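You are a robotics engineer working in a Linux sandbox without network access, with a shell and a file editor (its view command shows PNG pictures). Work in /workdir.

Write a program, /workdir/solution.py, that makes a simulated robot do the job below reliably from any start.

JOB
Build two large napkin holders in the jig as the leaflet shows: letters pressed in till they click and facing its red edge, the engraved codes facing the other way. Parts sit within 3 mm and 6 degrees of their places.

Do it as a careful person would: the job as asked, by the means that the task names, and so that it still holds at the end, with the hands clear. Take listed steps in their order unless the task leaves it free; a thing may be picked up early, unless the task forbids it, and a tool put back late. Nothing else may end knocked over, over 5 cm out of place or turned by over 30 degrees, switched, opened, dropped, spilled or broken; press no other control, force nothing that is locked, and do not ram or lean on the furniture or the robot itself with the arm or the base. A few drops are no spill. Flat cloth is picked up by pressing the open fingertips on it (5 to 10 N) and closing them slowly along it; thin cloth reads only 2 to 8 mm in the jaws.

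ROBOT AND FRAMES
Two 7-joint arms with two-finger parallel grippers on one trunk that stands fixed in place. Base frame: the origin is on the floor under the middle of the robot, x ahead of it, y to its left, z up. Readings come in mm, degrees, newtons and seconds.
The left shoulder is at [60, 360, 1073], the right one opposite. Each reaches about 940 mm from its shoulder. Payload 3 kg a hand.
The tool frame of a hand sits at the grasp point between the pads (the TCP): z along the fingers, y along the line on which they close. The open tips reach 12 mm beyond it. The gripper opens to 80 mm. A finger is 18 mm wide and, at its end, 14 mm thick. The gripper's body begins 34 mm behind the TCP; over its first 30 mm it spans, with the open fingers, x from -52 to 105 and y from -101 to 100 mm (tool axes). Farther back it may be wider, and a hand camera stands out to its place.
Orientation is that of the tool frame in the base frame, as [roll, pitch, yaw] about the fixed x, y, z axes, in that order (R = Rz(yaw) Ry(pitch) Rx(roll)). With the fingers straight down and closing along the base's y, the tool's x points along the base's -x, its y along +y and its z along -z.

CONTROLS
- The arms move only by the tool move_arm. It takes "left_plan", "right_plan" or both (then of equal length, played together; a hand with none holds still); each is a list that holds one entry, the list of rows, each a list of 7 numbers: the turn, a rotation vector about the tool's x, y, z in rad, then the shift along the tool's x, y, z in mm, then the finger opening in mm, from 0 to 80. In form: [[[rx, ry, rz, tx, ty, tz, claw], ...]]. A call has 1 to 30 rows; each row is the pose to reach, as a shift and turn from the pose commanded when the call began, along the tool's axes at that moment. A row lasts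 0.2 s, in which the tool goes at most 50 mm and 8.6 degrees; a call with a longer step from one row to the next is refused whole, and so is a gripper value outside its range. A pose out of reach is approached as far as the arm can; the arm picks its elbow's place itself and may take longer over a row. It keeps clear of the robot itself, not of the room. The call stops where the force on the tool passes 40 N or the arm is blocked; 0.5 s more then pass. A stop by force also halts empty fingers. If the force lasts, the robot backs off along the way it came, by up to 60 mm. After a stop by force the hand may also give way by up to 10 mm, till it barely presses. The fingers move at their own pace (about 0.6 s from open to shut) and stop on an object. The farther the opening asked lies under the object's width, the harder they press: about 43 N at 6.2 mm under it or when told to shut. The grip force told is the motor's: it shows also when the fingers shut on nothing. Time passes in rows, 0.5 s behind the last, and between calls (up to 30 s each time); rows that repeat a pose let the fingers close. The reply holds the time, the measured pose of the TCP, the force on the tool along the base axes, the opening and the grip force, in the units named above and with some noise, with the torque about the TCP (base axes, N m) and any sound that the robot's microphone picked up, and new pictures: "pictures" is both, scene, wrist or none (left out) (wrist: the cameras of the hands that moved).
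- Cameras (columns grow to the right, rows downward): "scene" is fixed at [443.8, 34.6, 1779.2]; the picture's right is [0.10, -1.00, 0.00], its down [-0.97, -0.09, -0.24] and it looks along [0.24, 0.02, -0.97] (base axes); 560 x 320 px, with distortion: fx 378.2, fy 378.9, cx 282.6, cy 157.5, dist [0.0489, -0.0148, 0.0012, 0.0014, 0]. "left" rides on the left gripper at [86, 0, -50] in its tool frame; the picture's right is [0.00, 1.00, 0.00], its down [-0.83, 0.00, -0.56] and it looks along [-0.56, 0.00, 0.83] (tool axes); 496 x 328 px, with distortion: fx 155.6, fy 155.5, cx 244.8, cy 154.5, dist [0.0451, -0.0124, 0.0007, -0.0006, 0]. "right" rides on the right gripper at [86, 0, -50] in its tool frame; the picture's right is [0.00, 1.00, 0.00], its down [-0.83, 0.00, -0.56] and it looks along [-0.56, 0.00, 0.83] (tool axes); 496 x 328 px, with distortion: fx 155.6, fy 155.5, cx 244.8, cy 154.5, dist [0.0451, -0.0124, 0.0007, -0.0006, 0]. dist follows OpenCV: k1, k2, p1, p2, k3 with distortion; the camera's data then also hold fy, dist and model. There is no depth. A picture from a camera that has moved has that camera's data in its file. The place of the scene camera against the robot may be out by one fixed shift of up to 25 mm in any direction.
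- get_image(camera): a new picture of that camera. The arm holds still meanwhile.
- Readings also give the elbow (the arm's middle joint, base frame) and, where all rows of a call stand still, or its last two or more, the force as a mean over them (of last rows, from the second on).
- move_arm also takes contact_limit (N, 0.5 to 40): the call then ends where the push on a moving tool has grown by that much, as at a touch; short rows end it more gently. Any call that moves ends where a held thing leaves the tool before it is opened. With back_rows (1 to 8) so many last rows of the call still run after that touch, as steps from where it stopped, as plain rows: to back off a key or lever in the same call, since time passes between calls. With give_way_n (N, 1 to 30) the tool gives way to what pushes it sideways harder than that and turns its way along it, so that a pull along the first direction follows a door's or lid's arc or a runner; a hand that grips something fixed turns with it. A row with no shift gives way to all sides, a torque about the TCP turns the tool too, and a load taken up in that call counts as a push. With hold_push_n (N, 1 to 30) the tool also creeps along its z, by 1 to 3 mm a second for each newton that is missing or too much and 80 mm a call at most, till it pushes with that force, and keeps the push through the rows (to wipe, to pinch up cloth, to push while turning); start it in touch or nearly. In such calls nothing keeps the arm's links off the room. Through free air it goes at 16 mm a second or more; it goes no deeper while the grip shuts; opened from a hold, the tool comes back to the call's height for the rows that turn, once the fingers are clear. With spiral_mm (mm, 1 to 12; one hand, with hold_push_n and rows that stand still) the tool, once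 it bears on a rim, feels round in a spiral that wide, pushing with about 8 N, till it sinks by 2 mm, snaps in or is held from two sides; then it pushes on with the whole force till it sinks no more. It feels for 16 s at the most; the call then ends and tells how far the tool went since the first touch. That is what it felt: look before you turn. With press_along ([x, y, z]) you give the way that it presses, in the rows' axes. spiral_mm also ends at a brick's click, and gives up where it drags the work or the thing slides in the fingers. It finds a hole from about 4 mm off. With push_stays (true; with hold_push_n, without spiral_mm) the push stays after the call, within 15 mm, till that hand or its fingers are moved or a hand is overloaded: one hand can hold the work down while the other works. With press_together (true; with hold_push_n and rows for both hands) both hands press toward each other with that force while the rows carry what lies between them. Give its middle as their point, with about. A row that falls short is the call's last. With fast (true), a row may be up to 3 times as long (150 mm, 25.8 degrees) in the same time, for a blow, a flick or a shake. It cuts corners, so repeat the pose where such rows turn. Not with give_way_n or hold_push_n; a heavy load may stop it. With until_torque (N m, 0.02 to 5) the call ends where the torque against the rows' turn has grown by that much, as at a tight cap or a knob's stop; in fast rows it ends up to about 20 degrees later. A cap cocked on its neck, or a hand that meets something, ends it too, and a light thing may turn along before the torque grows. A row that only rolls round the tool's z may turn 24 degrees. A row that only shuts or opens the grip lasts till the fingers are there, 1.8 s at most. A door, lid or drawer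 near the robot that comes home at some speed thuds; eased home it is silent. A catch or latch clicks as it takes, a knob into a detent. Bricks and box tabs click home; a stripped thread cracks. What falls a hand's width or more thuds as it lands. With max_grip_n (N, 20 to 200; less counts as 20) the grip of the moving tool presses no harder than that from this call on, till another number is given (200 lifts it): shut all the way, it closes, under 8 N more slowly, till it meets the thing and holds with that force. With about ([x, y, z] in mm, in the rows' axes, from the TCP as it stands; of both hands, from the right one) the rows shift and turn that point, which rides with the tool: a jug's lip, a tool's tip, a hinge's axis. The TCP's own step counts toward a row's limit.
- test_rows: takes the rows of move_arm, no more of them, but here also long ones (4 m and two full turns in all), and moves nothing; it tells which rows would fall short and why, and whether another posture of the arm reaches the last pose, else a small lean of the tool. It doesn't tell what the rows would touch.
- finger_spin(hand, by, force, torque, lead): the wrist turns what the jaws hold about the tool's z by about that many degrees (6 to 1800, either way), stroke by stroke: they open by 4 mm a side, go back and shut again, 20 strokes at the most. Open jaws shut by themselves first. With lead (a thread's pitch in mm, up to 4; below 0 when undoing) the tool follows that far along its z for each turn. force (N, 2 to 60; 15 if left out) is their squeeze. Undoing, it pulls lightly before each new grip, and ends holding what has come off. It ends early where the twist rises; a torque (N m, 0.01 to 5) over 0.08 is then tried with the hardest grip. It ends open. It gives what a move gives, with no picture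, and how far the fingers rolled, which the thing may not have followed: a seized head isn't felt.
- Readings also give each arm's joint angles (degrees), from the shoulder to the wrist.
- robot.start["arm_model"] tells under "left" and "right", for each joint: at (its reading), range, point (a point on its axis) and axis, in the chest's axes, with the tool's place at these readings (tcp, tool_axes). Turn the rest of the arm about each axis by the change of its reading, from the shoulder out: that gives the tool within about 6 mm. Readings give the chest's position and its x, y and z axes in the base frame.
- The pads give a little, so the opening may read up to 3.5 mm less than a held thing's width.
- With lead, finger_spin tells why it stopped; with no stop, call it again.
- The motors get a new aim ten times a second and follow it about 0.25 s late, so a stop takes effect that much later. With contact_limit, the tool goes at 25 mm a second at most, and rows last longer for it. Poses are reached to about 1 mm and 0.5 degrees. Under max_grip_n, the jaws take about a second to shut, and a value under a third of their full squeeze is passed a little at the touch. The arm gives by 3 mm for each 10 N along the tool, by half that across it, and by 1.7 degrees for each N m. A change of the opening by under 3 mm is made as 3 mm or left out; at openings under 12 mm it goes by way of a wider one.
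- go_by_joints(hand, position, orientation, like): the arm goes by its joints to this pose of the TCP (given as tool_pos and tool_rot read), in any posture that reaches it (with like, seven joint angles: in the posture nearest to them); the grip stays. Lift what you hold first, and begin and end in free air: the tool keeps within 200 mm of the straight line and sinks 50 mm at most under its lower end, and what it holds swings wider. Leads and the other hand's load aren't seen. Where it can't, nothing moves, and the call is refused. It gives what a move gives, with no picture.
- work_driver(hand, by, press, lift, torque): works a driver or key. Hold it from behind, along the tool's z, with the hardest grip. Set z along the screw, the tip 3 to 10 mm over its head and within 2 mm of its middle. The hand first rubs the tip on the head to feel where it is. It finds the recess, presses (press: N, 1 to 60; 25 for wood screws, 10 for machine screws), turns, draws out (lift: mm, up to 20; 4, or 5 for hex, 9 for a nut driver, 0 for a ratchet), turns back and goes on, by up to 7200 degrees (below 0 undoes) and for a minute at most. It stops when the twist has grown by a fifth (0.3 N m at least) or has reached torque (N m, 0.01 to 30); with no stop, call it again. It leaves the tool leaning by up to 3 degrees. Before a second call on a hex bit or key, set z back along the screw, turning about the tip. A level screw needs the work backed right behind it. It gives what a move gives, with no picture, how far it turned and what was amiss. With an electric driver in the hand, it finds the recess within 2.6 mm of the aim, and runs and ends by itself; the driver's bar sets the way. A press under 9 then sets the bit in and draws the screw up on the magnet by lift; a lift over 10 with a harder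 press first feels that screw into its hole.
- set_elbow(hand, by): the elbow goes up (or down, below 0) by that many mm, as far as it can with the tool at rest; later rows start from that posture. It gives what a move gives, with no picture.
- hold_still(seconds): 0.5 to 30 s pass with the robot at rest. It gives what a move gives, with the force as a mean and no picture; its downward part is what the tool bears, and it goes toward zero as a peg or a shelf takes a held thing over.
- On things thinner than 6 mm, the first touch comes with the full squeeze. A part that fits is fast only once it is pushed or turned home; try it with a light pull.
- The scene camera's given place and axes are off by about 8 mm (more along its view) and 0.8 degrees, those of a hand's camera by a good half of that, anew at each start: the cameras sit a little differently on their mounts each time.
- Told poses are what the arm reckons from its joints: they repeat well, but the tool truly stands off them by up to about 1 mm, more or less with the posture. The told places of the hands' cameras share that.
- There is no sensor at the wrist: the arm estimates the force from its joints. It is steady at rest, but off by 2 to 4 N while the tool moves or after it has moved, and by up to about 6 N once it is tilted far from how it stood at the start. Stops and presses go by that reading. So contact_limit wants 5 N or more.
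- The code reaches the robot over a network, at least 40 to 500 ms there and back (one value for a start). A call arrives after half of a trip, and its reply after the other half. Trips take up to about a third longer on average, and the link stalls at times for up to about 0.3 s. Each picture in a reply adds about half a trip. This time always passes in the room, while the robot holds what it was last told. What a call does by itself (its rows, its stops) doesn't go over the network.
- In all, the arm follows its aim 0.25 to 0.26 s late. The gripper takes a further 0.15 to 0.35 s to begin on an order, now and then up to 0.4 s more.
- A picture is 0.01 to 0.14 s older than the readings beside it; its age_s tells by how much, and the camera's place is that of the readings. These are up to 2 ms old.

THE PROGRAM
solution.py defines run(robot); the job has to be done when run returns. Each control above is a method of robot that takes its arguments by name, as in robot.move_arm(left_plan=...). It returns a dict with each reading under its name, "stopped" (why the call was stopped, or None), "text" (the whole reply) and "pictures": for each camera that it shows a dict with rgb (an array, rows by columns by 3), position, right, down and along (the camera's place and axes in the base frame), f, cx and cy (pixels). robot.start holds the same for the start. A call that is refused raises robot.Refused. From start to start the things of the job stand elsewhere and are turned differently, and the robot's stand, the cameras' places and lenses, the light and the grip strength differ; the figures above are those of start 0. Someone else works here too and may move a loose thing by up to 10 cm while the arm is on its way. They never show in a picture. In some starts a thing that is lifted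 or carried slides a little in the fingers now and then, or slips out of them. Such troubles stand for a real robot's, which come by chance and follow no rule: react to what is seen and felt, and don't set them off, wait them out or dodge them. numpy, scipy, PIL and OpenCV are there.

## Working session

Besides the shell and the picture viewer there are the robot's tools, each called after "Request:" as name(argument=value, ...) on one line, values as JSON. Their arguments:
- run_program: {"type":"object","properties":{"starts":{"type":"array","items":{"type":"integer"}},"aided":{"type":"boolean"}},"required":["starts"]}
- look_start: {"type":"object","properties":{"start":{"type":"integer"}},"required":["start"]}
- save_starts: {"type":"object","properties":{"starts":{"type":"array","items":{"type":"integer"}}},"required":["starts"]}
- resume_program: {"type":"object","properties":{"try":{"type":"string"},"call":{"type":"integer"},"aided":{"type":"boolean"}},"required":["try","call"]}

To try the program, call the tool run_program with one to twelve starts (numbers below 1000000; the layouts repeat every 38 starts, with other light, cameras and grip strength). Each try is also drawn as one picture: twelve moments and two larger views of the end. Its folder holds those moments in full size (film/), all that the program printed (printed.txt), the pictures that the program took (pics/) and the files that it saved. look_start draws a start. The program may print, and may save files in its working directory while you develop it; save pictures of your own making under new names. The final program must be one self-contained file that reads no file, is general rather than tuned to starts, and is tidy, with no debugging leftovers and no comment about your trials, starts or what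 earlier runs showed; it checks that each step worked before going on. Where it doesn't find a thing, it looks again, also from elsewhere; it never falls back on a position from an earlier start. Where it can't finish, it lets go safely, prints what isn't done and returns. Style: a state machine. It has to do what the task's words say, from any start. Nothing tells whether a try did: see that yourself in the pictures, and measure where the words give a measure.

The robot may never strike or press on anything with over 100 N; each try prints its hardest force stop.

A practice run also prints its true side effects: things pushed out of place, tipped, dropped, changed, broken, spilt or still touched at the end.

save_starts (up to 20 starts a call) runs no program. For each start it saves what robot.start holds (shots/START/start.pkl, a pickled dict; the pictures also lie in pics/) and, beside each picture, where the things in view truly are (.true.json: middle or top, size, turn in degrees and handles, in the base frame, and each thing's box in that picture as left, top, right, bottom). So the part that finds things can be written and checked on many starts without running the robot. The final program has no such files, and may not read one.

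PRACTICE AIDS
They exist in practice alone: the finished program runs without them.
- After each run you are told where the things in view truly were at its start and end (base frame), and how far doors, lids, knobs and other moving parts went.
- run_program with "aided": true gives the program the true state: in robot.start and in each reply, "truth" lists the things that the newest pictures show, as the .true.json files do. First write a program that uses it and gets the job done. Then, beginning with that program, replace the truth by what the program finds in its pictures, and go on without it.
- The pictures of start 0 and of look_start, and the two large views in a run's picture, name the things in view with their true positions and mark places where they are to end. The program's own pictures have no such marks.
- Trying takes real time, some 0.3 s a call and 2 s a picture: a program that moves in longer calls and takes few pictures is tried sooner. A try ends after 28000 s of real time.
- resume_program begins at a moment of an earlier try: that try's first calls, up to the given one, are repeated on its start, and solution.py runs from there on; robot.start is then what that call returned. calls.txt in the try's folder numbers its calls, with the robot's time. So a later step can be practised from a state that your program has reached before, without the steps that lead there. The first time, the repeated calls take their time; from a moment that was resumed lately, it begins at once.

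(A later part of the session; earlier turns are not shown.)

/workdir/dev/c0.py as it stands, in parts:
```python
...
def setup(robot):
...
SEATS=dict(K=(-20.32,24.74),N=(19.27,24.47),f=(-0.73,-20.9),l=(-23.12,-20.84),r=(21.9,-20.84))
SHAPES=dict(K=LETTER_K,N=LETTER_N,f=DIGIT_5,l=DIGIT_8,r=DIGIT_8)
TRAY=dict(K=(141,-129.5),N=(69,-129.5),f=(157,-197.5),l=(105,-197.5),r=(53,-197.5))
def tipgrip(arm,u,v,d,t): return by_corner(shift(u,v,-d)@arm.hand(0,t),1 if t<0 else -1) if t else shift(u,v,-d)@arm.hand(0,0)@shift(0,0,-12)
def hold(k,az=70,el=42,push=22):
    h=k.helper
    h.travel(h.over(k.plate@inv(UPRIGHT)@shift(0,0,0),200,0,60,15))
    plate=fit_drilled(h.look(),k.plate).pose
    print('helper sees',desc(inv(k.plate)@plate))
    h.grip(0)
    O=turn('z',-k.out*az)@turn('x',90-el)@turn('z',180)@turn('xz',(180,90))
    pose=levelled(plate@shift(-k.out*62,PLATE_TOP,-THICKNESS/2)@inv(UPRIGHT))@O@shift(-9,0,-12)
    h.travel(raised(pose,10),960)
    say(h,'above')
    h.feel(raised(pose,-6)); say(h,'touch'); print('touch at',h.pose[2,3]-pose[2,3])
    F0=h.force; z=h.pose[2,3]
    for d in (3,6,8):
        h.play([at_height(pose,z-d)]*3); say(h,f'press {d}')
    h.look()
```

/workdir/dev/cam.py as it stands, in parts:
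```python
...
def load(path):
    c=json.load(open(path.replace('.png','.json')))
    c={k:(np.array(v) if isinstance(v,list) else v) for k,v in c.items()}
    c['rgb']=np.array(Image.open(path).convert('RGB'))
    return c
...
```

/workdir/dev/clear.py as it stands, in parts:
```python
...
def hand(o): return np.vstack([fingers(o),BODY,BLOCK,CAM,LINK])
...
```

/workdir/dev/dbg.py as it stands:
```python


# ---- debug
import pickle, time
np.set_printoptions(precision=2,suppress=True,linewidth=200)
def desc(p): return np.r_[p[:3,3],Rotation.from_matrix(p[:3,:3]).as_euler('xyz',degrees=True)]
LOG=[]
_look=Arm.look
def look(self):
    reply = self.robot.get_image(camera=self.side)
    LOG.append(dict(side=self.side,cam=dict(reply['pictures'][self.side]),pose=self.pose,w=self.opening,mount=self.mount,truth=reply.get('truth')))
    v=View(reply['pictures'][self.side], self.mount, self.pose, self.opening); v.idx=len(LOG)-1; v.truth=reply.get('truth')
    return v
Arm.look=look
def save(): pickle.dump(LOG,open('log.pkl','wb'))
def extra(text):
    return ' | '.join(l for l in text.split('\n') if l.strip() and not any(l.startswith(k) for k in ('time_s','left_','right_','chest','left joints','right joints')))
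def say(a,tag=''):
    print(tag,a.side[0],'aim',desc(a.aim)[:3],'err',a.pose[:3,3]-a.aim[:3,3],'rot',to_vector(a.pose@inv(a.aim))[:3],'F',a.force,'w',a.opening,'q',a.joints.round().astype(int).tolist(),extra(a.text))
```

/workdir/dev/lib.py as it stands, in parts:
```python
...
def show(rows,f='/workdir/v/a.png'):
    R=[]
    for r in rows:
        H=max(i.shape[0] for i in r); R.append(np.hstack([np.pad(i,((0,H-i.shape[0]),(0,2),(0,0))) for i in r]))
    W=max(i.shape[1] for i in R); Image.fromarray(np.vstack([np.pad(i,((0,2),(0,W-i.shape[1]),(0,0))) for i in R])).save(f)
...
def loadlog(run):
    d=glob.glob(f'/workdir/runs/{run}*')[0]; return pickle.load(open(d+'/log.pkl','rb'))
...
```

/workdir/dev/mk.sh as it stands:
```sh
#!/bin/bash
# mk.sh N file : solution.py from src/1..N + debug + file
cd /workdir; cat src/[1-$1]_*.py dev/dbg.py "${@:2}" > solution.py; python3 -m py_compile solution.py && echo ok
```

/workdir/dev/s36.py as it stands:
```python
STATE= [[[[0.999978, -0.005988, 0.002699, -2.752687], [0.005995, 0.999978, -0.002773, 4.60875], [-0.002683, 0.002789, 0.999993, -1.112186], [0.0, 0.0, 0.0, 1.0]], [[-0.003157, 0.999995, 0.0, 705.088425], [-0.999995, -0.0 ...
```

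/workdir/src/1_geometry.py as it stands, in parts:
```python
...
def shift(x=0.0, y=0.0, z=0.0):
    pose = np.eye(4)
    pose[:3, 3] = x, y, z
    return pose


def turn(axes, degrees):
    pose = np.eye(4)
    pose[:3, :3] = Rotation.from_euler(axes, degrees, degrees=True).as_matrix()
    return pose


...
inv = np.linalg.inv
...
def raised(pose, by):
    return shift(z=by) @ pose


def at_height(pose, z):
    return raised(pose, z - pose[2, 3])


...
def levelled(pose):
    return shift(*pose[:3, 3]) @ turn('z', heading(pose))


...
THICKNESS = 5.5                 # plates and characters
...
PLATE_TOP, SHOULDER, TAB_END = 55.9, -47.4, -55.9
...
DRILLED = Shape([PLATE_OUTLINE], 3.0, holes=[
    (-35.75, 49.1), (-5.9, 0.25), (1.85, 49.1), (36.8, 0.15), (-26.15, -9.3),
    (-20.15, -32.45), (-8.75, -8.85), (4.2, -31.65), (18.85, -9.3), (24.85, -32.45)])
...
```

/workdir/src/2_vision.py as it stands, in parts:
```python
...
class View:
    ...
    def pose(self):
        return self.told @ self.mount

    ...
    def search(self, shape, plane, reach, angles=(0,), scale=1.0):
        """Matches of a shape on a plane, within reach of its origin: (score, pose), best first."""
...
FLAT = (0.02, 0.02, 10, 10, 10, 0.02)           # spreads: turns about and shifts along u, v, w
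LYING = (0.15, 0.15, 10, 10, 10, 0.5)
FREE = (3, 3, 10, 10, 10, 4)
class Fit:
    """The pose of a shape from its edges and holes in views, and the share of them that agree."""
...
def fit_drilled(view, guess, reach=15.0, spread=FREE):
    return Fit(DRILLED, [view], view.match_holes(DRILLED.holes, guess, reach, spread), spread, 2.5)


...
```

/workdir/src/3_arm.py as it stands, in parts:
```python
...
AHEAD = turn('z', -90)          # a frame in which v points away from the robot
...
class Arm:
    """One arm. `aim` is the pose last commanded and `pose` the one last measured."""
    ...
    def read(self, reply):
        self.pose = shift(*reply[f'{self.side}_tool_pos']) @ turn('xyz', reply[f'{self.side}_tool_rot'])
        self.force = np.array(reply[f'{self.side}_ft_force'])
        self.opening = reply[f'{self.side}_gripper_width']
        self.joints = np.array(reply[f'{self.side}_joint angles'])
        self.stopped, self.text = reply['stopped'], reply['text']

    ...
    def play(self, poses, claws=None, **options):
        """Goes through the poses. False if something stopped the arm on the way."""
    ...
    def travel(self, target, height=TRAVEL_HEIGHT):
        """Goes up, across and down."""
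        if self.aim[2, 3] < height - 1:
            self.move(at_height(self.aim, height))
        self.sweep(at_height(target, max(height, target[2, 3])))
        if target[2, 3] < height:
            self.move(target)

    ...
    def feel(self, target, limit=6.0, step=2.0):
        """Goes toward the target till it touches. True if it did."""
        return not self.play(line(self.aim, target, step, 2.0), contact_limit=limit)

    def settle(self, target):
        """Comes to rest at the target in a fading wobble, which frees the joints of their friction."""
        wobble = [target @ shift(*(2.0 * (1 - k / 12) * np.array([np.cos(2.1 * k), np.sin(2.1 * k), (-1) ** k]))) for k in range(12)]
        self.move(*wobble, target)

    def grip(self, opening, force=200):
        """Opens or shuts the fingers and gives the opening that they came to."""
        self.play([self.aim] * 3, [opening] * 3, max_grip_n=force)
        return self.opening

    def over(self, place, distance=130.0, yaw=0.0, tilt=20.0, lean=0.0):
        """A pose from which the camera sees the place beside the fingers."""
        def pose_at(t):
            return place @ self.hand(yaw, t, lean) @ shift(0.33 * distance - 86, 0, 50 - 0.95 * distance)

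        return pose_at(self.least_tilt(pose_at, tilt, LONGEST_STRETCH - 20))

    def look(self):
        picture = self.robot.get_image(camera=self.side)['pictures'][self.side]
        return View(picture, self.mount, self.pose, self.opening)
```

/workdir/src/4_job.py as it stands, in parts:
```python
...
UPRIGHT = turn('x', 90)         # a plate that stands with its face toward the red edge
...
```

```bash
cd /workdir; python3 - <<'E'
import pickle,numpy as np
np.set_printoptions(precision=3,suppress=True,linewidth=170)
s=pickle.load(open('shots/36/start.pkl','rb'))
for side in ('left','right'):
    for k,v in s['arm_model'][side].items(): print(side,k,np.array(v).round(2).tolist())
E
cat dev/reach.py | head -40
cat >> dev/dbg.py <<'E'
_move=Arm.move
def move(self,*t,**k):
    try: return _move(self,*t,**k)
    except Failed:
        print('MOVE FAILED target',desc(t[-1]),'at',desc(self.pose),'q',self.joints,extra(self.text)); raise
Arm.move=move
E
```

```text
left at [9.17, 10.84, 5.77, 112.58, -1.55, 56.61, 15.4]
left range [[-164.0, 164.0], [-99.0, 99.0], [-164.0, 164.0], [6.0, 174.0], [-164.0, 164.0], [-33.0, 179.0], [-209.0, 119.0]]
left point [[60.0, 360.0, 0.0], [60.0, 360.0, 0.0], [118.7, 350.5, 310.4], [196.9, 329.5, 294.9], [550.1, 233.2, 152.7], [550.1, 233.2, 152.7], [635.0, 209.8, 45.7]]
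left axis [[0.0, 0.0, -1.0], [0.16, 0.99, 0.0], [-0.19, 0.03, -0.98], [0.26, 0.97, -0.02], [-0.8, 0.22, 0.55], [0.27, 0.96, 0.0], [-0.0, -0.0, 1.0]]
import sys,json; sys.path.insert(0,'/workdir/dev')
from base import *; from kin import *
from collections import defaultdict
lay=defaultdict(list)
for s in range(38):
    t=json.load(open(f'/workdir/shots/{s}/pics/000_scene.true.json'))['things'][0]['centre']; lay[(t[0],t[1]-315)].append(s)
def plate(x,y,gy,gz,lim,leans=range(0,91,5)):
    best=None
    for th in np.arange(0,30,.5):
        c=[(wrist_dist('left',np.array([x,y,752])+ry(-th)@[0,gy,gz],ry(-th)@rx(-ph)@DOWN),ph) for ph in leans]
        if min(c)[0]<lim: return float(th),min(c)[1]
def foot(x,y,gy,lim,leans):
    for th in np.arange(0,40,.5):
        c=[(wrist_dist('left',np.array([x-29,y,750])+ry(-th)@[29,gy,12],ry(-th)@rx(-ph)@DOWN),ph) for ph in leans]
        if min(c)[0]<lim: return float(th),min(c)[1]
if __name__=='__main__':
  for (fx,cy),ss in sorted(lay.items()):
    y=96-abs(cy); x=fx+200
    print(fx,cy,ss,'foot',foot(x,y,0,716,[0]),foot(x,y,0,716,range(0,31,5)),foot(x,y,30,716,range(0,46,5)),'front',plate(x-22,y,0,102,716,[0]),plate(x-22,y,60,102,716),'rear',plate(x+22,y,0,102,716,[0]),plate(x+22,y,0,102,716,range(0,36,5)),plate(x+22,y,60,102,716))Traceback (most recent call last):
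  File "<stdin>", line 5, in <module>
numpy._core._exceptions._UFuncOutputCastingError: Cannot cast ufunc 'multiply' output from dtype('float64') to dtype('bool') with casting rule 'same_kind'
```

```bash
cd /workdir; python3 - <<'E'
s=open('dev/c0.py').read()
s=s.replace("    h.grip(0)\n    O=","    say(h,'view'); h.grip(0)\n    O=")
open('dev/c0.py','w').write(s)
import pickle
s=pickle.load(open('shots/36/start.pkl','rb'))
print(s['arm_model']['right']); print(s['arm_model']['left'])
E
dev/mk.sh 4 dev/s36.py dev/c0.py dev/e10.py
```

```text
{'at': [5.81, -22.94, 7.07, 142.81, 3.01, 59.97, 10.69], 'range': [[-164.0, 164.0], [-99.0, 99.0], [-164.0, 164.0], [6.0, 174.0], [-164.0, 164.0], [-33.0, 179.0], [-209.0, 119.0]], 'point': [[60.0, -360.0, 0.0], [60.0, -360.0, 0.0], [-62.5, -372.5, 291.0], [11.4, -354.7, 322.9], [377.8, -280.6, 202.3], [377.8, -280.6, 202.3], [464.4, -264.3, 95.4]], 'axis': [[0.0, 0.0, 1.0], [-0.1013, 0.9949, 0.0], [-0.3878, -0.0395, 0.9209], [-0.2133, 0.9758, -0.048], [0.8509, 0.1614, -0.4999], [-0.1878, 0.9822, -0.0025], [0.0011, -0.0023, -1.0]], 'slides': [False, False, False, False, False, False, False], 'tcp': [464.5, -264.6, -4.6], 'tool_axes': [[-1.0, -0.0023, -0.0011], [-0.0023, 1.0, -0.0023], [0.0011, -0.0023, -1.0]]}
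{'at': [9.17, 10.84, 5.77, 112.58, -1.55, 56.61, 15.4], 'range': [[-164.0, 164.0], [-99.0, 99.0], [-164.0, 164.0], [6.0, 174.0], [-164.0, 164.0], [-33.0, 179.0], [-209.0, 119.0]], 'point': [[60.0, 360.0, 0.0], [60.0, 360.0, 0.0], [118.7, 350.5, 310.4], [196.9, 329.5, 294.9], [550.1, 233.2, 152.7], [550.1, 233.2, 152.7], [635.0, 209.8, 45.7]], 'axis': [[0.0, 0.0, -1.0], [0.1593, 0.9872, 0.0], [-0.1856, 0.0299, -0.9822], [0.2559, 0.9665, -0.0189], [-0.8047, 0.2238, 0.5498], [0.2703, 0.9628, 0.0036], [-0.0015, -0.0033, 1.0]], 'slides': [False, False, False, False, False, False, False], 'tcp': [635.2, 210.1, -54.3], 'tool_axes': [[-1.0, 0.0049, -0.0015], [0.0049, 1.0, 0.0034], [0.0015, 0.0033, -1.0]]}
ok
```

Request:
resume_program(try="018_start36", call=241, aided=true)

```text
start 36: the program crashed; ended at 402 s after 7 calls; force stops 0; side effects: none; picture: runs/020_start36/film.png
truly, at the start (base frame, mm): large slotted foot middle [505.0, 270.0, 758.0], turned -90.0 degrees; large engraved plate middle [595.0, 270.0, 804.0], turned -90.0 degrees; large drilled plate middle [728.0, 270.0, 797.0], turned -90.0 degrees; large slotted foot middle [505.0, -360.0, 758.0], turned -90.0 degrees; large engraved plate middle [595.0, -360.0, 804.0], turned -90.0 degrees; large drilled plate middle [728.0, -360.0, 797.0], turned -90.0 degrees; large letter k middle [576.0, 96.0, 755.0], turned -90.0 degrees; large letter n middle [576.0, 24.0, 755.0], turned -90.0 degrees; large digit eight middle [508.0, 60.0, 755.0], turned -90.0 degrees; large digit five middle [508.0, 112.0, 755.0], turned -90.0 degrees; large digit eight middle [508.0, 8.0, 755.0], turned -90.0 degrees; large letter k middle [576.0, -186.0, 755.0], turned -90.0 degrees; large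 letter n middle [576.0, -114.0, 755.0], turned -90.0 degrees; large digit eight middle [508.0, -98.0, 755.0], turned -90.0 degrees; large digit five middle [508.0, -202.0, 755.0], turned -90.0 degrees; large digit eight middle [508.0, -150.0, 755.0], turned -90.0 degrees
truly, at the end (base frame, mm): large slotted foot middle [704.0, 49.0, 753.0], turned -90.0 degrees; large engraved plate middle [595.0, 270.0, 804.0], turned -90.0 degrees; large drilled plate middle [682.0, -140.0, 805.0], turned -90.0 degrees; large slotted foot middle [704.0, -141.0, 753.0], turned -90.0 degrees; large engraved plate middle [595.0, -360.0, 804.0], turned -90.0 degrees; large drilled plate middle [682.0, 49.0, 805.0], turned -90.0 degrees; large letter k middle [576.0, 96.0, 755.0], turned -90.0 degrees; large letter n middle [576.0, 24.0, 755.0], turned -90.0 degrees; large digit eight middle [508.0, 60.0, 755.0], turned -90.0 degrees; large digit five middle [508.0, 112.0, 755.0], turned -90.0 degrees; large digit eight middle [508.0, 8.0, 755.0], turned -90.0 degrees; large letter k middle [576.0, -186.0, 755.0], turned -90.0 degrees; large letter n middle [576.0, -114.0, 755.0], turned -90.0 degrees; large digit eight middle [508.0, -98.0, 755.0], turned -90.0 degrees; large digit five middle [508.0, -202.0, 755.0], turned -90.0 degrees; large digit eight middle [508.0, -150.0, 755.0], turned -90.0 degrees
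helper sees [-0.26 -0.19  0.29  0.02  0.14  0.14]
view r aim [552.54  13.69 855.73] err [-0.94  0.61 -0.13] rot [ 0.   -0.   -0.11] F [-1.5 -0.4  3.2] w 80.0 q [17, 28, 23, 126, -143, 41, -20] 
MOVE FAILED target [ 681.21  -14.6   960.    180.     48.   -109.95] at [ 671.1  -12.9  958.6 -168.4   46.3  -98.1] q [  -5.1   51.8   37.    71.8 -164.2  -32.7  103.8] right hand out of reach, approached as far as the arm can: row 1 (row 1: joint 5, 6 at its end (1 is at the shoulder); short by 3.0 mm and 2.0 degrees)
Traceback (most recent call last):
  File "solution.py", line 742, in run
    try: main(robot)
         ~~~~^^^^^^^
  File "solution.py", line 774, in main
    hold(k)
    ~~~~^^^
  File "solution.py", line 765, in hold
    h.travel(raised(pose,10),960)
    ~~~~~~~~^^^^^^^^^^^^^^^^^^^^^
  File "solution.py", line 508, in travel
    self.sweep(at_height(target, max(height, target[2, 3])))
    ~~~~~~~~~~^^^^^^^^^^^^^^^^^^^^^^^^^^^^^^^^^^^^^^^^^^^^^^
  File "solution.py", line 502, in sweep
    self.move(*[from_vector(np.r_[x[:3], x[4:]]) @ AHEAD @ self.hand(x[3]) for x in steps], target)
    ~~~~~~~~~^^^^^^^^^^^^^^^^^^^^^^^^^^^^^^^^^^^^^^^^^^^^^^^^^^^^^^^^^^^^^^^^^^^^^^^^^^^^^^^^^^^^^^
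  File "solution.py", line 736, in move
    try: return _move(self,*t,**k)
                ~~~~~^^^^^^^^^^^^^
  File "solution.py", line 495, in move
    raise Failed(f'the {self.side} arm did not get to its pose ({self.stopped or "out of reach"})')
<run_path>.Failed: the right arm did not get to its pose (out of reach)
```

```bash
cd /workdir; python3 - <<'E'
s=open('dev/c0.py').read()
s=s.replace("    h.travel(raised(pose,10),960)","    h.travel(at_height(pose,960)@inv(O)@shift(-k.out*60,-100)@h.hand(90),960); say(h,'upright'); h.travel(raised(pose,10),930)")
open('dev/c0.py','w').write(s)
E
dev/mk.sh 4 dev/s36.py dev/c0.py dev/e10.py
```

```text
ok
```

Request:
resume_program(try="018_start36", call=241, aided=true)

```text
start 36: the program crashed; ended at 420 s after 17 calls; force stops 1, the hardest at 40 N; side effects: nh plate1 is still touched; picture: runs/021_start36/film.png
truly, at the start (base frame, mm): large slotted foot middle [505.0, 270.0, 758.0], turned -90.0 degrees; large engraved plate middle [595.0, 270.0, 804.0], turned -90.0 degrees; large drilled plate middle [728.0, 270.0, 797.0], turned -90.0 degrees; large slotted foot middle [505.0, -360.0, 758.0], turned -90.0 degrees; large engraved plate middle [595.0, -360.0, 804.0], turned -90.0 degrees; large drilled plate middle [728.0, -360.0, 797.0], turned -90.0 degrees; large letter k middle [576.0, 96.0, 755.0], turned -90.0 degrees; large letter n middle [576.0, 24.0, 755.0], turned -90.0 degrees; large digit eight middle [508.0, 60.0, 755.0], turned -90.0 degrees; large digit five middle [508.0, 112.0, 755.0], turned -90.0 degrees; large digit eight middle [508.0, 8.0, 755.0], turned -90.0 degrees; large letter k middle [576.0, -186.0, 755.0], turned -90.0 degrees; large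 letter n middle [576.0, -114.0, 755.0], turned -90.0 degrees; large digit eight middle [508.0, -98.0, 755.0], turned -90.0 degrees; large digit five middle [508.0, -202.0, 755.0], turned -90.0 degrees; large digit eight middle [508.0, -150.0, 755.0], turned -90.0 degrees
truly, at the end (base frame, mm): large slotted foot middle [704.0, 49.0, 753.0], turned -90.0 degrees; large engraved plate middle [595.0, 270.0, 804.0], turned -90.0 degrees; large drilled plate middle [682.0, -140.0, 805.0], turned -90.0 degrees; large slotted foot middle [704.0, -141.0, 753.0], turned -90.0 degrees; large engraved plate middle [595.0, -360.0, 804.0], turned -90.0 degrees; large drilled plate middle [682.0, 50.0, 805.0], turned -90.0 degrees; large letter k middle [576.0, 96.0, 755.0], turned -90.0 degrees; large letter n middle [576.0, 24.0, 755.0], turned -90.0 degrees; large digit eight middle [508.0, 60.0, 755.0], turned -90.0 degrees; large digit five middle [508.0, 112.0, 755.0], turned -90.0 degrees; large digit eight middle [508.0, 8.0, 755.0], turned -90.0 degrees; large letter k middle [576.0, -186.0, 755.0], turned -90.0 degrees; large letter n middle [576.0, -114.0, 755.0], turned -90.0 degrees; large digit eight middle [508.0, -98.0, 755.0], turned -90.0 degrees; large digit five middle [508.0, -202.0, 755.0], turned -90.0 degrees; large digit eight middle [508.0, -150.0, 755.0], turned -90.0 degrees
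 -0.13] rot [-0.   -0.1  -0.01] F [-0.6 -1.5  3. ] w 80.0 q [16, 28, 24, 126, -144, 41, -21] 
upright r aim [581.44 -75.02 960.  ] err [-1.24  0.72  0.3 ] rot [ 0.   -0.1   0.26] F [-1.1  0.7 -2. ] w 0.0 q [-3, 18, 33, 116, -13, 50, -53] 
above r aim [681.28 -14.77 886.03] err [-1.08  0.47 -0.43] rot [-0.18 -0.22  0.36] F [-2.8 -0.4  2.2] w 0.0 q [-22, 53, 54, 112, 13, 4, -75] 
touch r aim [681.28 -14.77 877.54] err [-0.98  1.17 -0.04] rot [-0.18 -0.22  0.26] F [-3.   0.6  2.3] w 0.0 q [-22, 54, 54, 111, 12, 4, -76] stopped in row 8 (right hand): the force on the tool changed by as much as was asked; the commanded pose now lies on the row's line, as far along as the tool got
touch at 1.468937524136777
press 3 r aim [681.28 -14.77 874.5 ] err [-0.48  0.97  2.8 ] rot [-0.13 -0.38  0.31] F [-3.6  0.   7.6] w 0.0 q [-22, 54, 54, 111, 12, 3, -76] 
press 6 r aim [681.28 -14.77 871.5 ] err [0.02 0.47 5.5 ] rot [ 0.01 -0.57  0.26] F [-2.   2.8 13.1] w 0.0 q [-22, 54, 54, 111, 12, 3, -76] 
press 8 r aim [681.28 -14.77 869.5 ] err [0.72 0.27 7.5 ] rot [ 0.15 -0.48  0.21] F [-2.3  0.9 18.4] w 0.0 q [-22, 54, 54, 111, 12, 3, -76] 
MOVE FAILED target [515.61  61.06 840.55 180.    28.    -0.18] at [515.1  60.9 873.9 179.2  27.9  -1. ] q [  31.4   28.1   -2.6  107.7   15.5   69.8 -160.7] stops so far: 1, the hardest at 40 N | stopped in row 3 (left hand): the force on the tool passed its limit at 40 N (the readings are from after the stop); the commanded pose is now the measured one
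Traceback (most recent call last):
  File "solution.py", line 742, in run
    try: main(robot)
         ~~~~^^^^^^^
  File "solution.py", line 778, in main
    a.travel(place@shift(0,0,70)@g,900)
    ~~~~~~~~^^^^^^^^^^^^^^^^^^^^^^^^^^^
  File "solution.py", line 510, in travel
    self.move(target)
    ~~~~~~~~~^^^^^^^^
  File "solution.py", line 736, in move
    try: return _move(self,*t,**k)
                ~~~~~^^^^^^^^^^^^^
  File "solution.py", line 495, in move
    raise Failed(f'the {self.side} arm did not get to its pose ({self.stopped or "out of reach"})')
<run_path>.Failed: the left arm did not get to its pose (stopped in row 3 (left hand): the force on the tool passed its limit at 40 N (the readings are from after the stop); the commanded pose is now the measured one)
```

```bash
cd /workdir; python3 - <<'E'
s=open('dev/c0.py').read()
i=s.index('def hold(')
s=s[:i]+'''def prepare(k,az=70,el=42):
    h=k.helper
    h.travel(h.over(k.plate@inv(UPRIGHT)@shift(0,0,0),200,0,45,15))
    plate=fit_drilled(h.look(),k.plate).pose
    print('helper sees',desc(inv(k.plate)@plate))
    say(h,'view'); h.grip(0)
    O=turn('z',-k.out*az)@turn('x',90-el)@turn('z',180)@turn('xz',(180,90))
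    k.press=pose=levelled(plate@shift(-k.out*62,PLATE_TOP,-THICKNESS/2)@inv(UPRIGHT))@O@shift(-9,0,-12)
    k.standby=shift(0,k.out*120,70)@pose
    h.travel(at_height(k.standby,960)@inv(O)@shift(0,-100)@h.hand(90),960); h.travel(k.standby,930)
    say(h,'standby')
def hold(k):
    h=k.helper; pose=k.press
    h.move(shift(0,k.out*20,25)@pose,raised(pose,8))
    h.feel(raised(pose,-6)); print('touch at',h.pose[2,3]-pose[2,3])
    z=h.pose[2,3]
    h.play([at_height(pose,z-d) for d in (3,6,9,11,11,11)]); say(h,'press')
def unhold(k):
    h=k.helper; pose=k.press
    h.move(raised(pose,8),shift(0,k.out*20,25)@pose,k.standby)
def pick(k,c,g,opening,tray=None):
    a=k.arm
    place=k.place(*TRAY[tray or c],12.3)
    a.grip(opening)
    a.travel(place@shift(0,0,70)@g,900)
    v1=a.look(); f1=Fit(SHAPES[c],[v1],v1.search(SHAPES[c],place,12,(-6,0,6),2.0)[0][1],FLAT)
    print('char',desc(inv(place)@f1.pose),f1.share)
    a.move(f1.pose@shift(0,0,30)@g)
    v2=a.look(); f2=Fit(SHAPES[c],[v2],f1.pose,FLAT); f=Fit(SHAPES[c],[v1,v2],f1.pose,LYING[:5]+(2,))
    print('char',desc(inv(place)@f2.pose),f2.share,desc(inv(place)@f.pose),f.share)
    char=levelled(f.pose)
    a.move(char@shift(0,0,8)@g); a.settle(char@g); say(a,'at')
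    a.grip(0); say(a,'shut'); held=inv(a.pose)@char
    a.move(raised(a.aim,30)); a.look()
    return held
def sight(k,c,held):
    a=k.arm
    def at(w,du=0,dv=0): return k.plate@shift(*SEATS[c])@shift(du,dv,w)@inv(held)
    a.travel(at(70),900); say(a,'front')
    hold(k)
    v1=a.look(); f=fit_drilled(v1,k.plate); print('plate',desc(inv(k.plate)@f.pose),f.holes,f.share); k.plate=f.pose
    a.move(at(30)); v2=a.look(); f=fit_drilled(v2,k.plate); print('plate',desc(inv(k.plate)@f.pose),f.holes,f.share)
    f=Fit(DRILLED,[v1,v2],k.plate,FREE,2.5); print('plate',desc(inv(k.plate)@f.pose),f.holes,f.share); k.plate=f.pose
    return at
'''
open('dev/c0.py','w').write(s)
E
cat > dev/e10.py <<'E'
def main(robot):
    k=setup(robot)[0]; a=k.arm
    prepare(k)
    c='l'; held=pick(k,c,tipgrip(a,0,10,4.7,-28),34)
    at=sight(k,c,held)
    a.settle(at(14)); a.look(); k.helper.look(); F0=a.force
    for w in np.arange(13,-8,-1.0):
        a.play([at(w)]*3)
        print('  ',w,desc(inv(k.plate@shift(*SEATS[c]))@a.pose@held),a.force-F0,extra(a.text))
        if 'snap' in a.text: break
    a.look(); k.helper.look()
    a.move(a.pose); a.grip(30); a.move(at(40)); a.look(); unhold(k)
E
dev/mk.sh 4 dev/s36.py dev/c0.py dev/e10.py
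```

```text
ok
```

Request:
resume_program(try="018_start36", call=241, aided=true)

```text
start 36: the program ran to its end; ended at 467 s after 53 calls; force stops 0; side effects: none; picture: runs/022_start36/film.png
truly, at the start (base frame, mm): large slotted foot middle [505.0, 270.0, 758.0], turned -90.0 degrees; large engraved plate middle [595.0, 270.0, 804.0], turned -90.0 degrees; large drilled plate middle [728.0, 270.0, 797.0], turned -90.0 degrees; large slotted foot middle [505.0, -360.0, 758.0], turned -90.0 degrees; large engraved plate middle [595.0, -360.0, 804.0], turned -90.0 degrees; large drilled plate middle [728.0, -360.0, 797.0], turned -90.0 degrees; large letter k middle [576.0, 96.0, 755.0], turned -90.0 degrees; large letter n middle [576.0, 24.0, 755.0], turned -90.0 degrees; large digit eight middle [508.0, 60.0, 755.0], turned -90.0 degrees; large digit five middle [508.0, 112.0, 755.0], turned -90.0 degrees; large digit eight middle [508.0, 8.0, 755.0], turned -90.0 degrees; large letter k middle [576.0, -186.0, 755.0], turned -90.0 degrees; large letter n middle [576.0, -114.0, 755.0], turned -90.0 degrees; large digit eight middle [508.0, -98.0, 755.0], turned -90.0 degrees; large digit five middle [508.0, -202.0, 755.0], turned -90.0 degrees; large digit eight middle [508.0, -150.0, 755.0], turned -90.0 degrees
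truly, at the end (base frame, mm): large slotted foot middle [705.0, 50.0, 753.0], turned -90.0 degrees; large engraved plate middle [595.0, 270.0, 804.0], turned -90.0 degrees; large drilled plate middle [682.0, -140.0, 805.0], turned -90.0 degrees; large slotted foot middle [704.0, -141.0, 753.0], turned -90.0 degrees; large engraved plate middle [595.0, -360.0, 804.0], turned -90.0 degrees; large drilled plate middle [683.0, 50.0, 805.0], turned -90.0 degrees; large letter k middle [576.0, 96.0, 755.0], turned -90.0 degrees; large letter n middle [576.0, 24.0, 755.0], turned -90.0 degrees; large digit eight middle [680.0, 73.0, 785.0], turned -90.0 degrees; large digit eight middle [508.0, 8.0, 755.0], turned -90.0 degrees; large letter k middle [576.0, -186.0, 755.0], turned -90.0 degrees; large letter n middle [576.0, -114.0, 755.0], turned -90.0 degrees; large digit eight middle [508.0, -98.0, 755.0], turned -90.0 degrees; large digit five middle [508.0, -202.0, 755.0], turned -90.0 degrees; large digit eight middle [508.0, -150.0, 755.0], turned -90.0 degrees; napkin holder leaflet middle [949.0, -12.0, 873.0], turned -97.0 degrees
helper sees [ 0.57 -1.72  0.8  -0.12  0.22 -0.01]
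view r aim [569.89  13.66 886.91] err [-0.89  0.54 -0.51] rot [-0.    0.3   0.19] F [-1.3 -0.8  1.4] w 80.0 q [91, 52, -65, 128, -42, -30, -83] 
standby r aim [ 680.93 -135.57  944.32] err [-1.33  0.77 -0.52] rot [-0.09 -0.25  0.07] F [-2.5 -0.3  1.3] w 0.0 q [12, 22, 3, 115, 75, 38, -116] 
char [-0.75  0.33 -0.    0.    0.   -0.74] 0.7686567164179104
char [-0.47  0.48 -0.01  0.    0.    1.43] 0.6417910447761194 [-0.57  0.21 -0.17  0.13  0.    1.33] 0.7238805970149254
at l aim [515.82  61.8  770.39] err [0.58 0.4  0.31] rot [-0.36  0.09  0.34] F [-0.9  0.1  0.2] w 33.8 q [48, 42, -20, 105, 31, 64, -170] 
shut l aim [515.82  61.8  770.39] err [0.58 0.2  0.41] rot [-0.36  0.09  0.34] F [-0.9 -0.9  0.8] w 17.6 q [48, 42, -20, 105, 31, 64, -170] 
front l aim [599.21  73.15 792.86] err [ 1.09  0.75 -0.66] rot [-0.23 -0.    0.18] F [1.1 0.3 0.6] w 17.6 q [92, 76, -54, 129, 17, -33, -114] 
touch at 2.2842071473094165
press r aim [680.93 -15.57 865.6 ] err [ 0.37  0.37 10.4 ] rot [ 0.27 -0.73  0.2 ] F [-2.1 -1.1 21.9] w 0.0 q [18, 36, 10, 104, 83, 27, -120] 
plate [ 0.97 -0.53  0.2  -1.12 -0.29 -0.1 ] 9 0.47305389221556887
plate [-0.06 -0.06 -0.04 -0.    0.06 -0.03] 9 0.5923566878980892
plate [-0.03 -0.06 -0.05 -0.02  0.04 -0.02] 18 0.5277777777777778
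   13.0 [-0.78 -0.18 12.02 -0.06 -0.18  0.3 ] [-0.1  0.6 -0.5] 
   12.0 [-0.79  0.14 10.83 -0.06 -0.18  0.3 ] [ 0.1  0.  -0.5] 
   11.0 [-0.79 -0.25 10.32 -0.06 -0.18  0.3 ] [ 0.2 -0.7 -0.8] 
   10.0 [-0.9  -0.13  9.12 -0.06 -0.18  0.3 ] [-1.3 -0.3 -0.5] 
   9.0 [-0.03 -0.2   8.12 -0.06 -0.09  0.26] [-1.1  2.2 -0.7] 
   8.0 [-0.31  0.01  7.52 -0.06 -0.18  0.3 ] [-2.2  1.5 -1.2] 
   7.0 [-0.33  0.02  7.12 -0.06 -0.09  0.26] [-3.5  1.7 -1.5] 
   6.0 [-0.34 -0.07  6.52 -0.06 -0.09  0.26] [-4.1  1.7 -1.5] 
   5.0 [-0.15 -0.05  4.74 -0.16 -0.09  0.26] [-4.7 -0.1 -2.6] 
   4.0 [ 0.01  0.47  4.33 -0.06 -0.23  0.5 ] [-5.3 -0.3 -0.7] 
   3.0 [ 0.09  0.48  4.03 -0.06 -0.13  0.5 ] [-7.6  0.2 -0.3] 
   2.0 [ 0.07  0.58  3.93 -0.06 -0.03  0.5 ] [-9.   0.3 -0.3] 
   1.0 [ 0.19  0.59  3.63 -0.06 -0.13  0.5 ] [-12.5   0.7   0.1] 
   0.0 [-0.01  0.57  3.35 -0.16 -0.13  0.5 ] [-14.2  -0.2   0.3] 
   -1.0 [-0.02  0.58  3.15 -0.16 -0.14  0.45] [-16.6   1.2   0.7] 
   -2.0 [ 0.25  0.43  1.33 -0.06 -0.18  0.3 ] [-14.5   1.5  -0.6] heard: snap
```

```bash
cd /workdir; cat > /tmp/a.py <<'E'
exec(open('dev/lib.py').read())
L=loadlog('022')
print([(i,l['side']) for i,l in enumerate(L)])
im=lambda i: np.array(Image.fromarray(np.clip(L[i]['cam']['rgb']*1.3,0,255).astype(np.uint8)))
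show([[im(1),im(2),im(3)],[im(4),im(5),im(6)],[im(7),im(9),im(10)]])
E
python3 /tmp/a.py
```

```text
[(0, 'right'), (1, 'left'), (2, 'left'), (3, 'left'), (4, 'left'), (5, 'left'), (6, 'left'), (7, 'right'), (8, 'left'), (9, 'right'), (10, 'left')]
```

View /workdir/v/a.png

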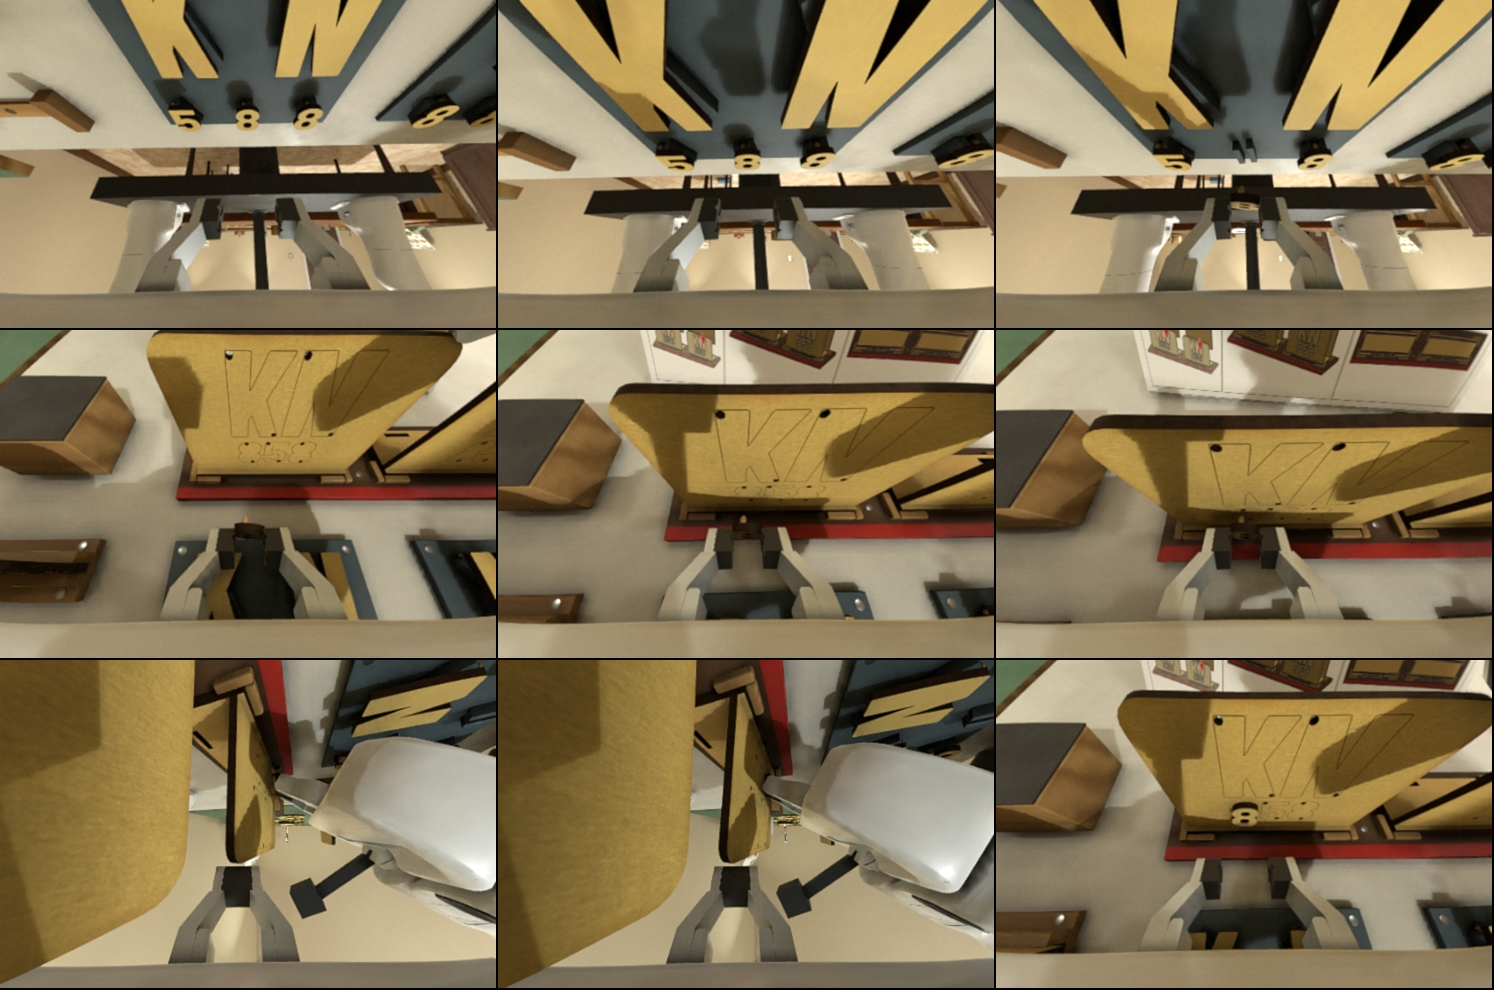

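```bash
cd /workdir; head -3 runs/022_start36/calls.txt; tail -2 runs/022_start36/calls.txt; python3 - <<'E'
s=open('dev/c0.py').read()
i=s.index('def pick(')
s=s[:i]+'''def pick(k,c,g,opening,tray=None):
    a=k.arm
    place=k.place(*TRAY[tray or c],12.3)
    a.grip(opening)
    a.travel(a.over(place,95,0,20),900)
    v0=a.look(); f0=Fit(SHAPES[c],[v0],v0.search(SHAPES[c],place,12,(-6,0,6),2.0)[0][1],FLAT)
    print('char',c,desc(inv(place)@f0.pose),f0.share)
    a.move(f0.pose@shift(0,0,55)@g)
    v1=a.look(); f1=Fit(SHAPES[c],[v1],f0.pose,FLAT); f=Fit(SHAPES[c],[v0,v1],f0.pose,LYING[:5]+(2,))
    print('char',desc(inv(place)@f1.pose),f1.share,desc(inv(place)@f.pose),f.share)
    char=levelled(f.pose)
    a.move(char@shift(0,0,8)@g); exact(a,char@g); say(a,'at')
    a.grip(0); say(a,'shut'); held=inv(a.pose)@char; print('grip',desc(g@held))
    a.move(raised(a.aim,30)); a.look()
    return held
def exact(a,target):
    a.settle(target)
    for _ in range(3):
        e=a.pose[:3,3]-target[:3,3]
        if np.linalg.norm(e)<0.35: break
        a.play([shift(*-e*0.8)@a.aim]*3)
    return a.aim@inv(target)
def sight(k,c,held):
    a=k.arm
    def at(w,du=0,dv=0): return k.plate@shift(*SEATS[c])@shift(du,dv,w)@inv(held)
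    a.travel(shift(*at_height(at(70),900)[:3,3])@AHEAD@a.hand(0,92),900); a.move(at(70)); say(a,'front')
    hold(k)
    v1=a.look(); f=fit_drilled(v1,k.plate); print('plate',desc(inv(k.plate)@f.pose),f.holes,f.share); k.plate=f.pose
    a.move(at(35)); v2=a.look(); f=fit_drilled(v2,k.plate); print('plate',desc(inv(k.plate)@f.pose),f.holes,f.share)
    f=Fit(DRILLED,[v1,v2],k.plate,FREE,2.5); k.plate=f.pose
    return at
def steps(k,c,held,at,ws,off):
    a=k.arm; F0=a.force
    for w in ws:
        a.play([off@at(w)]*3)
        print('  ',w,desc(inv(k.plate@shift(*SEATS[c]))@a.pose@held)[:3],a.force-F0,extra(a.text))
        if 'snap' in a.text: break
def press(k,c,t):
    a=k.arm; a.grip(0); seat=k.plate@shift(*SEATS[c]); g=tipgrip(a,0,0,0,t); held=inv(g)
    at=lambda w: seat@shift(0,0,w)@g
    a.move(at(14)); steps(k,c,held,at,np.arange(10,-12,-2.0),np.eye(4))
    a.move(at(40))
'''
open('dev/c0.py','w').write(s)
E
cat > dev/e10.py <<'E'
GR=dict(l=(0,10,4.7,-28,34),r=(0,10,4.7,-28,34),f=(0,13,2.5,-28,34),K=(-4,-5,4,10,44),N=(0,-12,2.5,7,48))
def main(robot):
    k=setup(robot)[0]; a=k.arm
    prepare(k)
    for c in 'lrfKN':
        held=pick(k,c,tipgrip(a,*GR[c][:4]),GR[c][4])
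        at=sight(k,c,held)
        off=exact(a,at(12)); a.look()
        steps(k,c,held,at,np.arange(11,4.9,-1.0) if c in 'fN' else [11,10,9,8,7,6,4,2,0,-2,-4,-6],off)
        a.look()
        a.play([a.pose@shift(0,0,-0.2)]*2); a.grip(a.opening+6); a.move(at(40)); a.look()
        if c in 'fN': press(k,c,-28 if c=='f' else -5); a.look()
        unhold(k)
        pickle.dump([(k.arm.mount,k.jig,k.pocket,k.foot)],open('state.pkl','wb'))
E
dev/mk.sh 4 dev/s36.py dev/c0.py dev/e10.py
```

```text
1 4.2 s move_arm
2 5.6 s move_arm
3 9.9 s move_arm
293 464.7 s get_image
294 466.8 s move_arm
ok
```

Request:
resume_program(try="018_start36", call=241, aided=true)

```text
start 36: the program crashed; ended at 598 s after 140 calls; force stops 1, the hardest at 40 N; side effects: nh sign01 is still touched; nh plate1 is still touched; picture: runs/023_start36/film.png
truly, at the start (base frame, mm): large slotted foot middle [505.0, 270.0, 758.0], turned -90.0 degrees; large engraved plate middle [595.0, 270.0, 804.0], turned -90.0 degrees; large drilled plate middle [728.0, 270.0, 797.0], turned -90.0 degrees; large slotted foot middle [505.0, -360.0, 758.0], turned -90.0 degrees; large engraved plate middle [595.0, -360.0, 804.0], turned -90.0 degrees; large drilled plate middle [728.0, -360.0, 797.0], turned -90.0 degrees; large letter k middle [576.0, 96.0, 755.0], turned -90.0 degrees; large letter n middle [576.0, 24.0, 755.0], turned -90.0 degrees; large digit eight middle [508.0, 60.0, 755.0], turned -90.0 degrees; large digit five middle [508.0, 112.0, 755.0], turned -90.0 degrees; large digit eight middle [508.0, 8.0, 755.0], turned -90.0 degrees; large letter k middle [576.0, -186.0, 755.0], turned -90.0 degrees; large letter n middle [576.0, -114.0, 755.0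], turned -90.0 degrees; large digit eight middle [508.0, -98.0, 755.0], turned -90.0 degrees; large digit five middle [508.0, -202.0, 755.0], turned -90.0 degrees; large digit eight middle [508.0, -150.0, 755.0], turned -90.0 degrees
truly, at the end (base frame, mm): large slotted foot middle [706.0, 50.0, 753.0], turned -90.0 degrees; large engraved plate middle [595.0, 270.0, 804.0], turned -90.0 degrees; large drilled plate middle [682.0, -140.0, 805.0], turned -90.0 degrees; large slotted foot middle [704.0, -141.0, 753.0], turned -90.0 degrees; large engraved plate middle [595.0, -360.0, 804.0], turned -90.0 degrees; large drilled plate middle [686.0, 50.0, 806.0], turned -90.0 degrees; large letter k middle [576.0, 96.0, 755.0], turned -90.0 degrees; large letter n middle [577.0, 24.0, 755.0], turned -91.0 degrees; large digit eight middle [608.0, 74.0, 756.0], turned 23.0 degrees; large digit five middle [619.0, 42.0, 751.0], turned -156.0 degrees; large digit eight middle [635.0, 33.0, 745.0], turned 137.0 degrees; large letter k middle [576.0, -186.0, 755.0], turned -90.0 degrees; large letter n middle [576.0, -114.0, 755.0], turned -90.0 degrees; large digit eight middle [508.0, -98.0, 755.0], turned -90.0 degrees; large digit five middle [508.0, -202.0, 755.0], turned -90.0 degrees; large digit eight middle [508.0, -150.0, 755.0], turned -90.0 degrees
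 0.31 -0.62 -0.9 ] rot [-0.18 -0.3   0.07] F [-2.   1.3  2.1] w 33.8 q [-11, 45, 37, 111, -17, 59, -144] 
shut l aim [519.09 113.42 773.6 ] err [ 0.41 -0.62 -0.8 ] rot [-0.18 -0.3   0.07] F [-2.   1.3  2.1] w 17.4 q [-11, 45, 37, 111, -17, 59, -144] 
grip [ 0.03 -0.59 -0.36 -0.3   0.18 -0.07]
front l aim [598.36  51.51 796.33] err [ 0.74 -0.21 -0.43] rot [-0.23 -0.49  0.29] F [-0.6  1.3  1. ] w 17.4 q [17, 37, 18, 122, -136, 51, -26] 
touch at 2.184207147309394
press r aim [680.93 -15.57 865.5 ] err [ 1.17  0.87 10.5 ] rot [ 0.37 -0.76  0.3 ] F [-3.4 -0.7 23.1] w 0.0 q [16, 37, 13, 103, 81, 25, -119] 
plate [ 0.4   0.33 -0.44 -0.45 -0.35 -0.12] 9 0.5868263473053892
plate [-0.01  0.05  0.07  0.07  0.33 -0.09] 10 0.592814371257485
   11.0 [-0.48  0.6  10.94] [-0.5 -0.3 -0.2] 
   10.0 [-0.48 -0.19 10.23] [-0.7 -0.1  1.3] 
   9.0 [0.31 0.19 9.85] [-0.2 -0.4  0.4] 
   8.0 [ 0.11 -0.27  8.13] [-0.6 -0.9  1.4] 
   7.0 [ 0.21 -0.4   7.76] [-2.3 -1.3 -0.1] 
   6.0 [0.4  0.13 6.35] [-2.  -1.4  0. ] 
   5.0 [0.4  0.11 6.27] [-2.8 -1.3  0. ] 
MOVE FAILED target [ 652.51   51.13  783.18 -179.77  -61.3    -0.42] at [ 650.9   50.9  784.7 -179.8  -61.7   -0.3] q [  16.6   42.7   15.8  111.8 -136.3   45.9  -29.9] stops so far: 1, the hardest at 40 N | stopped in row 2 (left hand): the force on the tool passed its limit at 40 N (the readings are from after the stop); the commanded pose is now the measured one
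Traceback (most recent call last):
  File "solution.py", line 742, in run
    try: main(robot)
         ~~~~^^^^^^^
  File "solution.py", line 830, in main
    if c in 'fN': press(k,c,-28 if c=='f' else -5); a.look()
                  ~~~~~^^^^^^^^^^^^^^^^^^^^^^^^^^^
  File "solution.py", line 817, in press
    a.move(at(14)); steps(k,c,held,at,np.arange(10,-12,-2.0),np.eye(4))
    ~~~~~~^^^^^^^^
  File "solution.py", line 736, in move
    try: return _move(self,*t,**k)
                ~~~~~^^^^^^^^^^^^^
  File "solution.py", line 495, in move
    raise Failed(f'the {self.side} arm did not get to its pose ({self.stopped or "out of reach"})')
<run_path>.Failed: the left arm did not get to its pose (stopped in row 2 (left hand): the force on the tool passed its limit at 40 N (the readings are from after the stop); the commanded pose is now the measured one)
```

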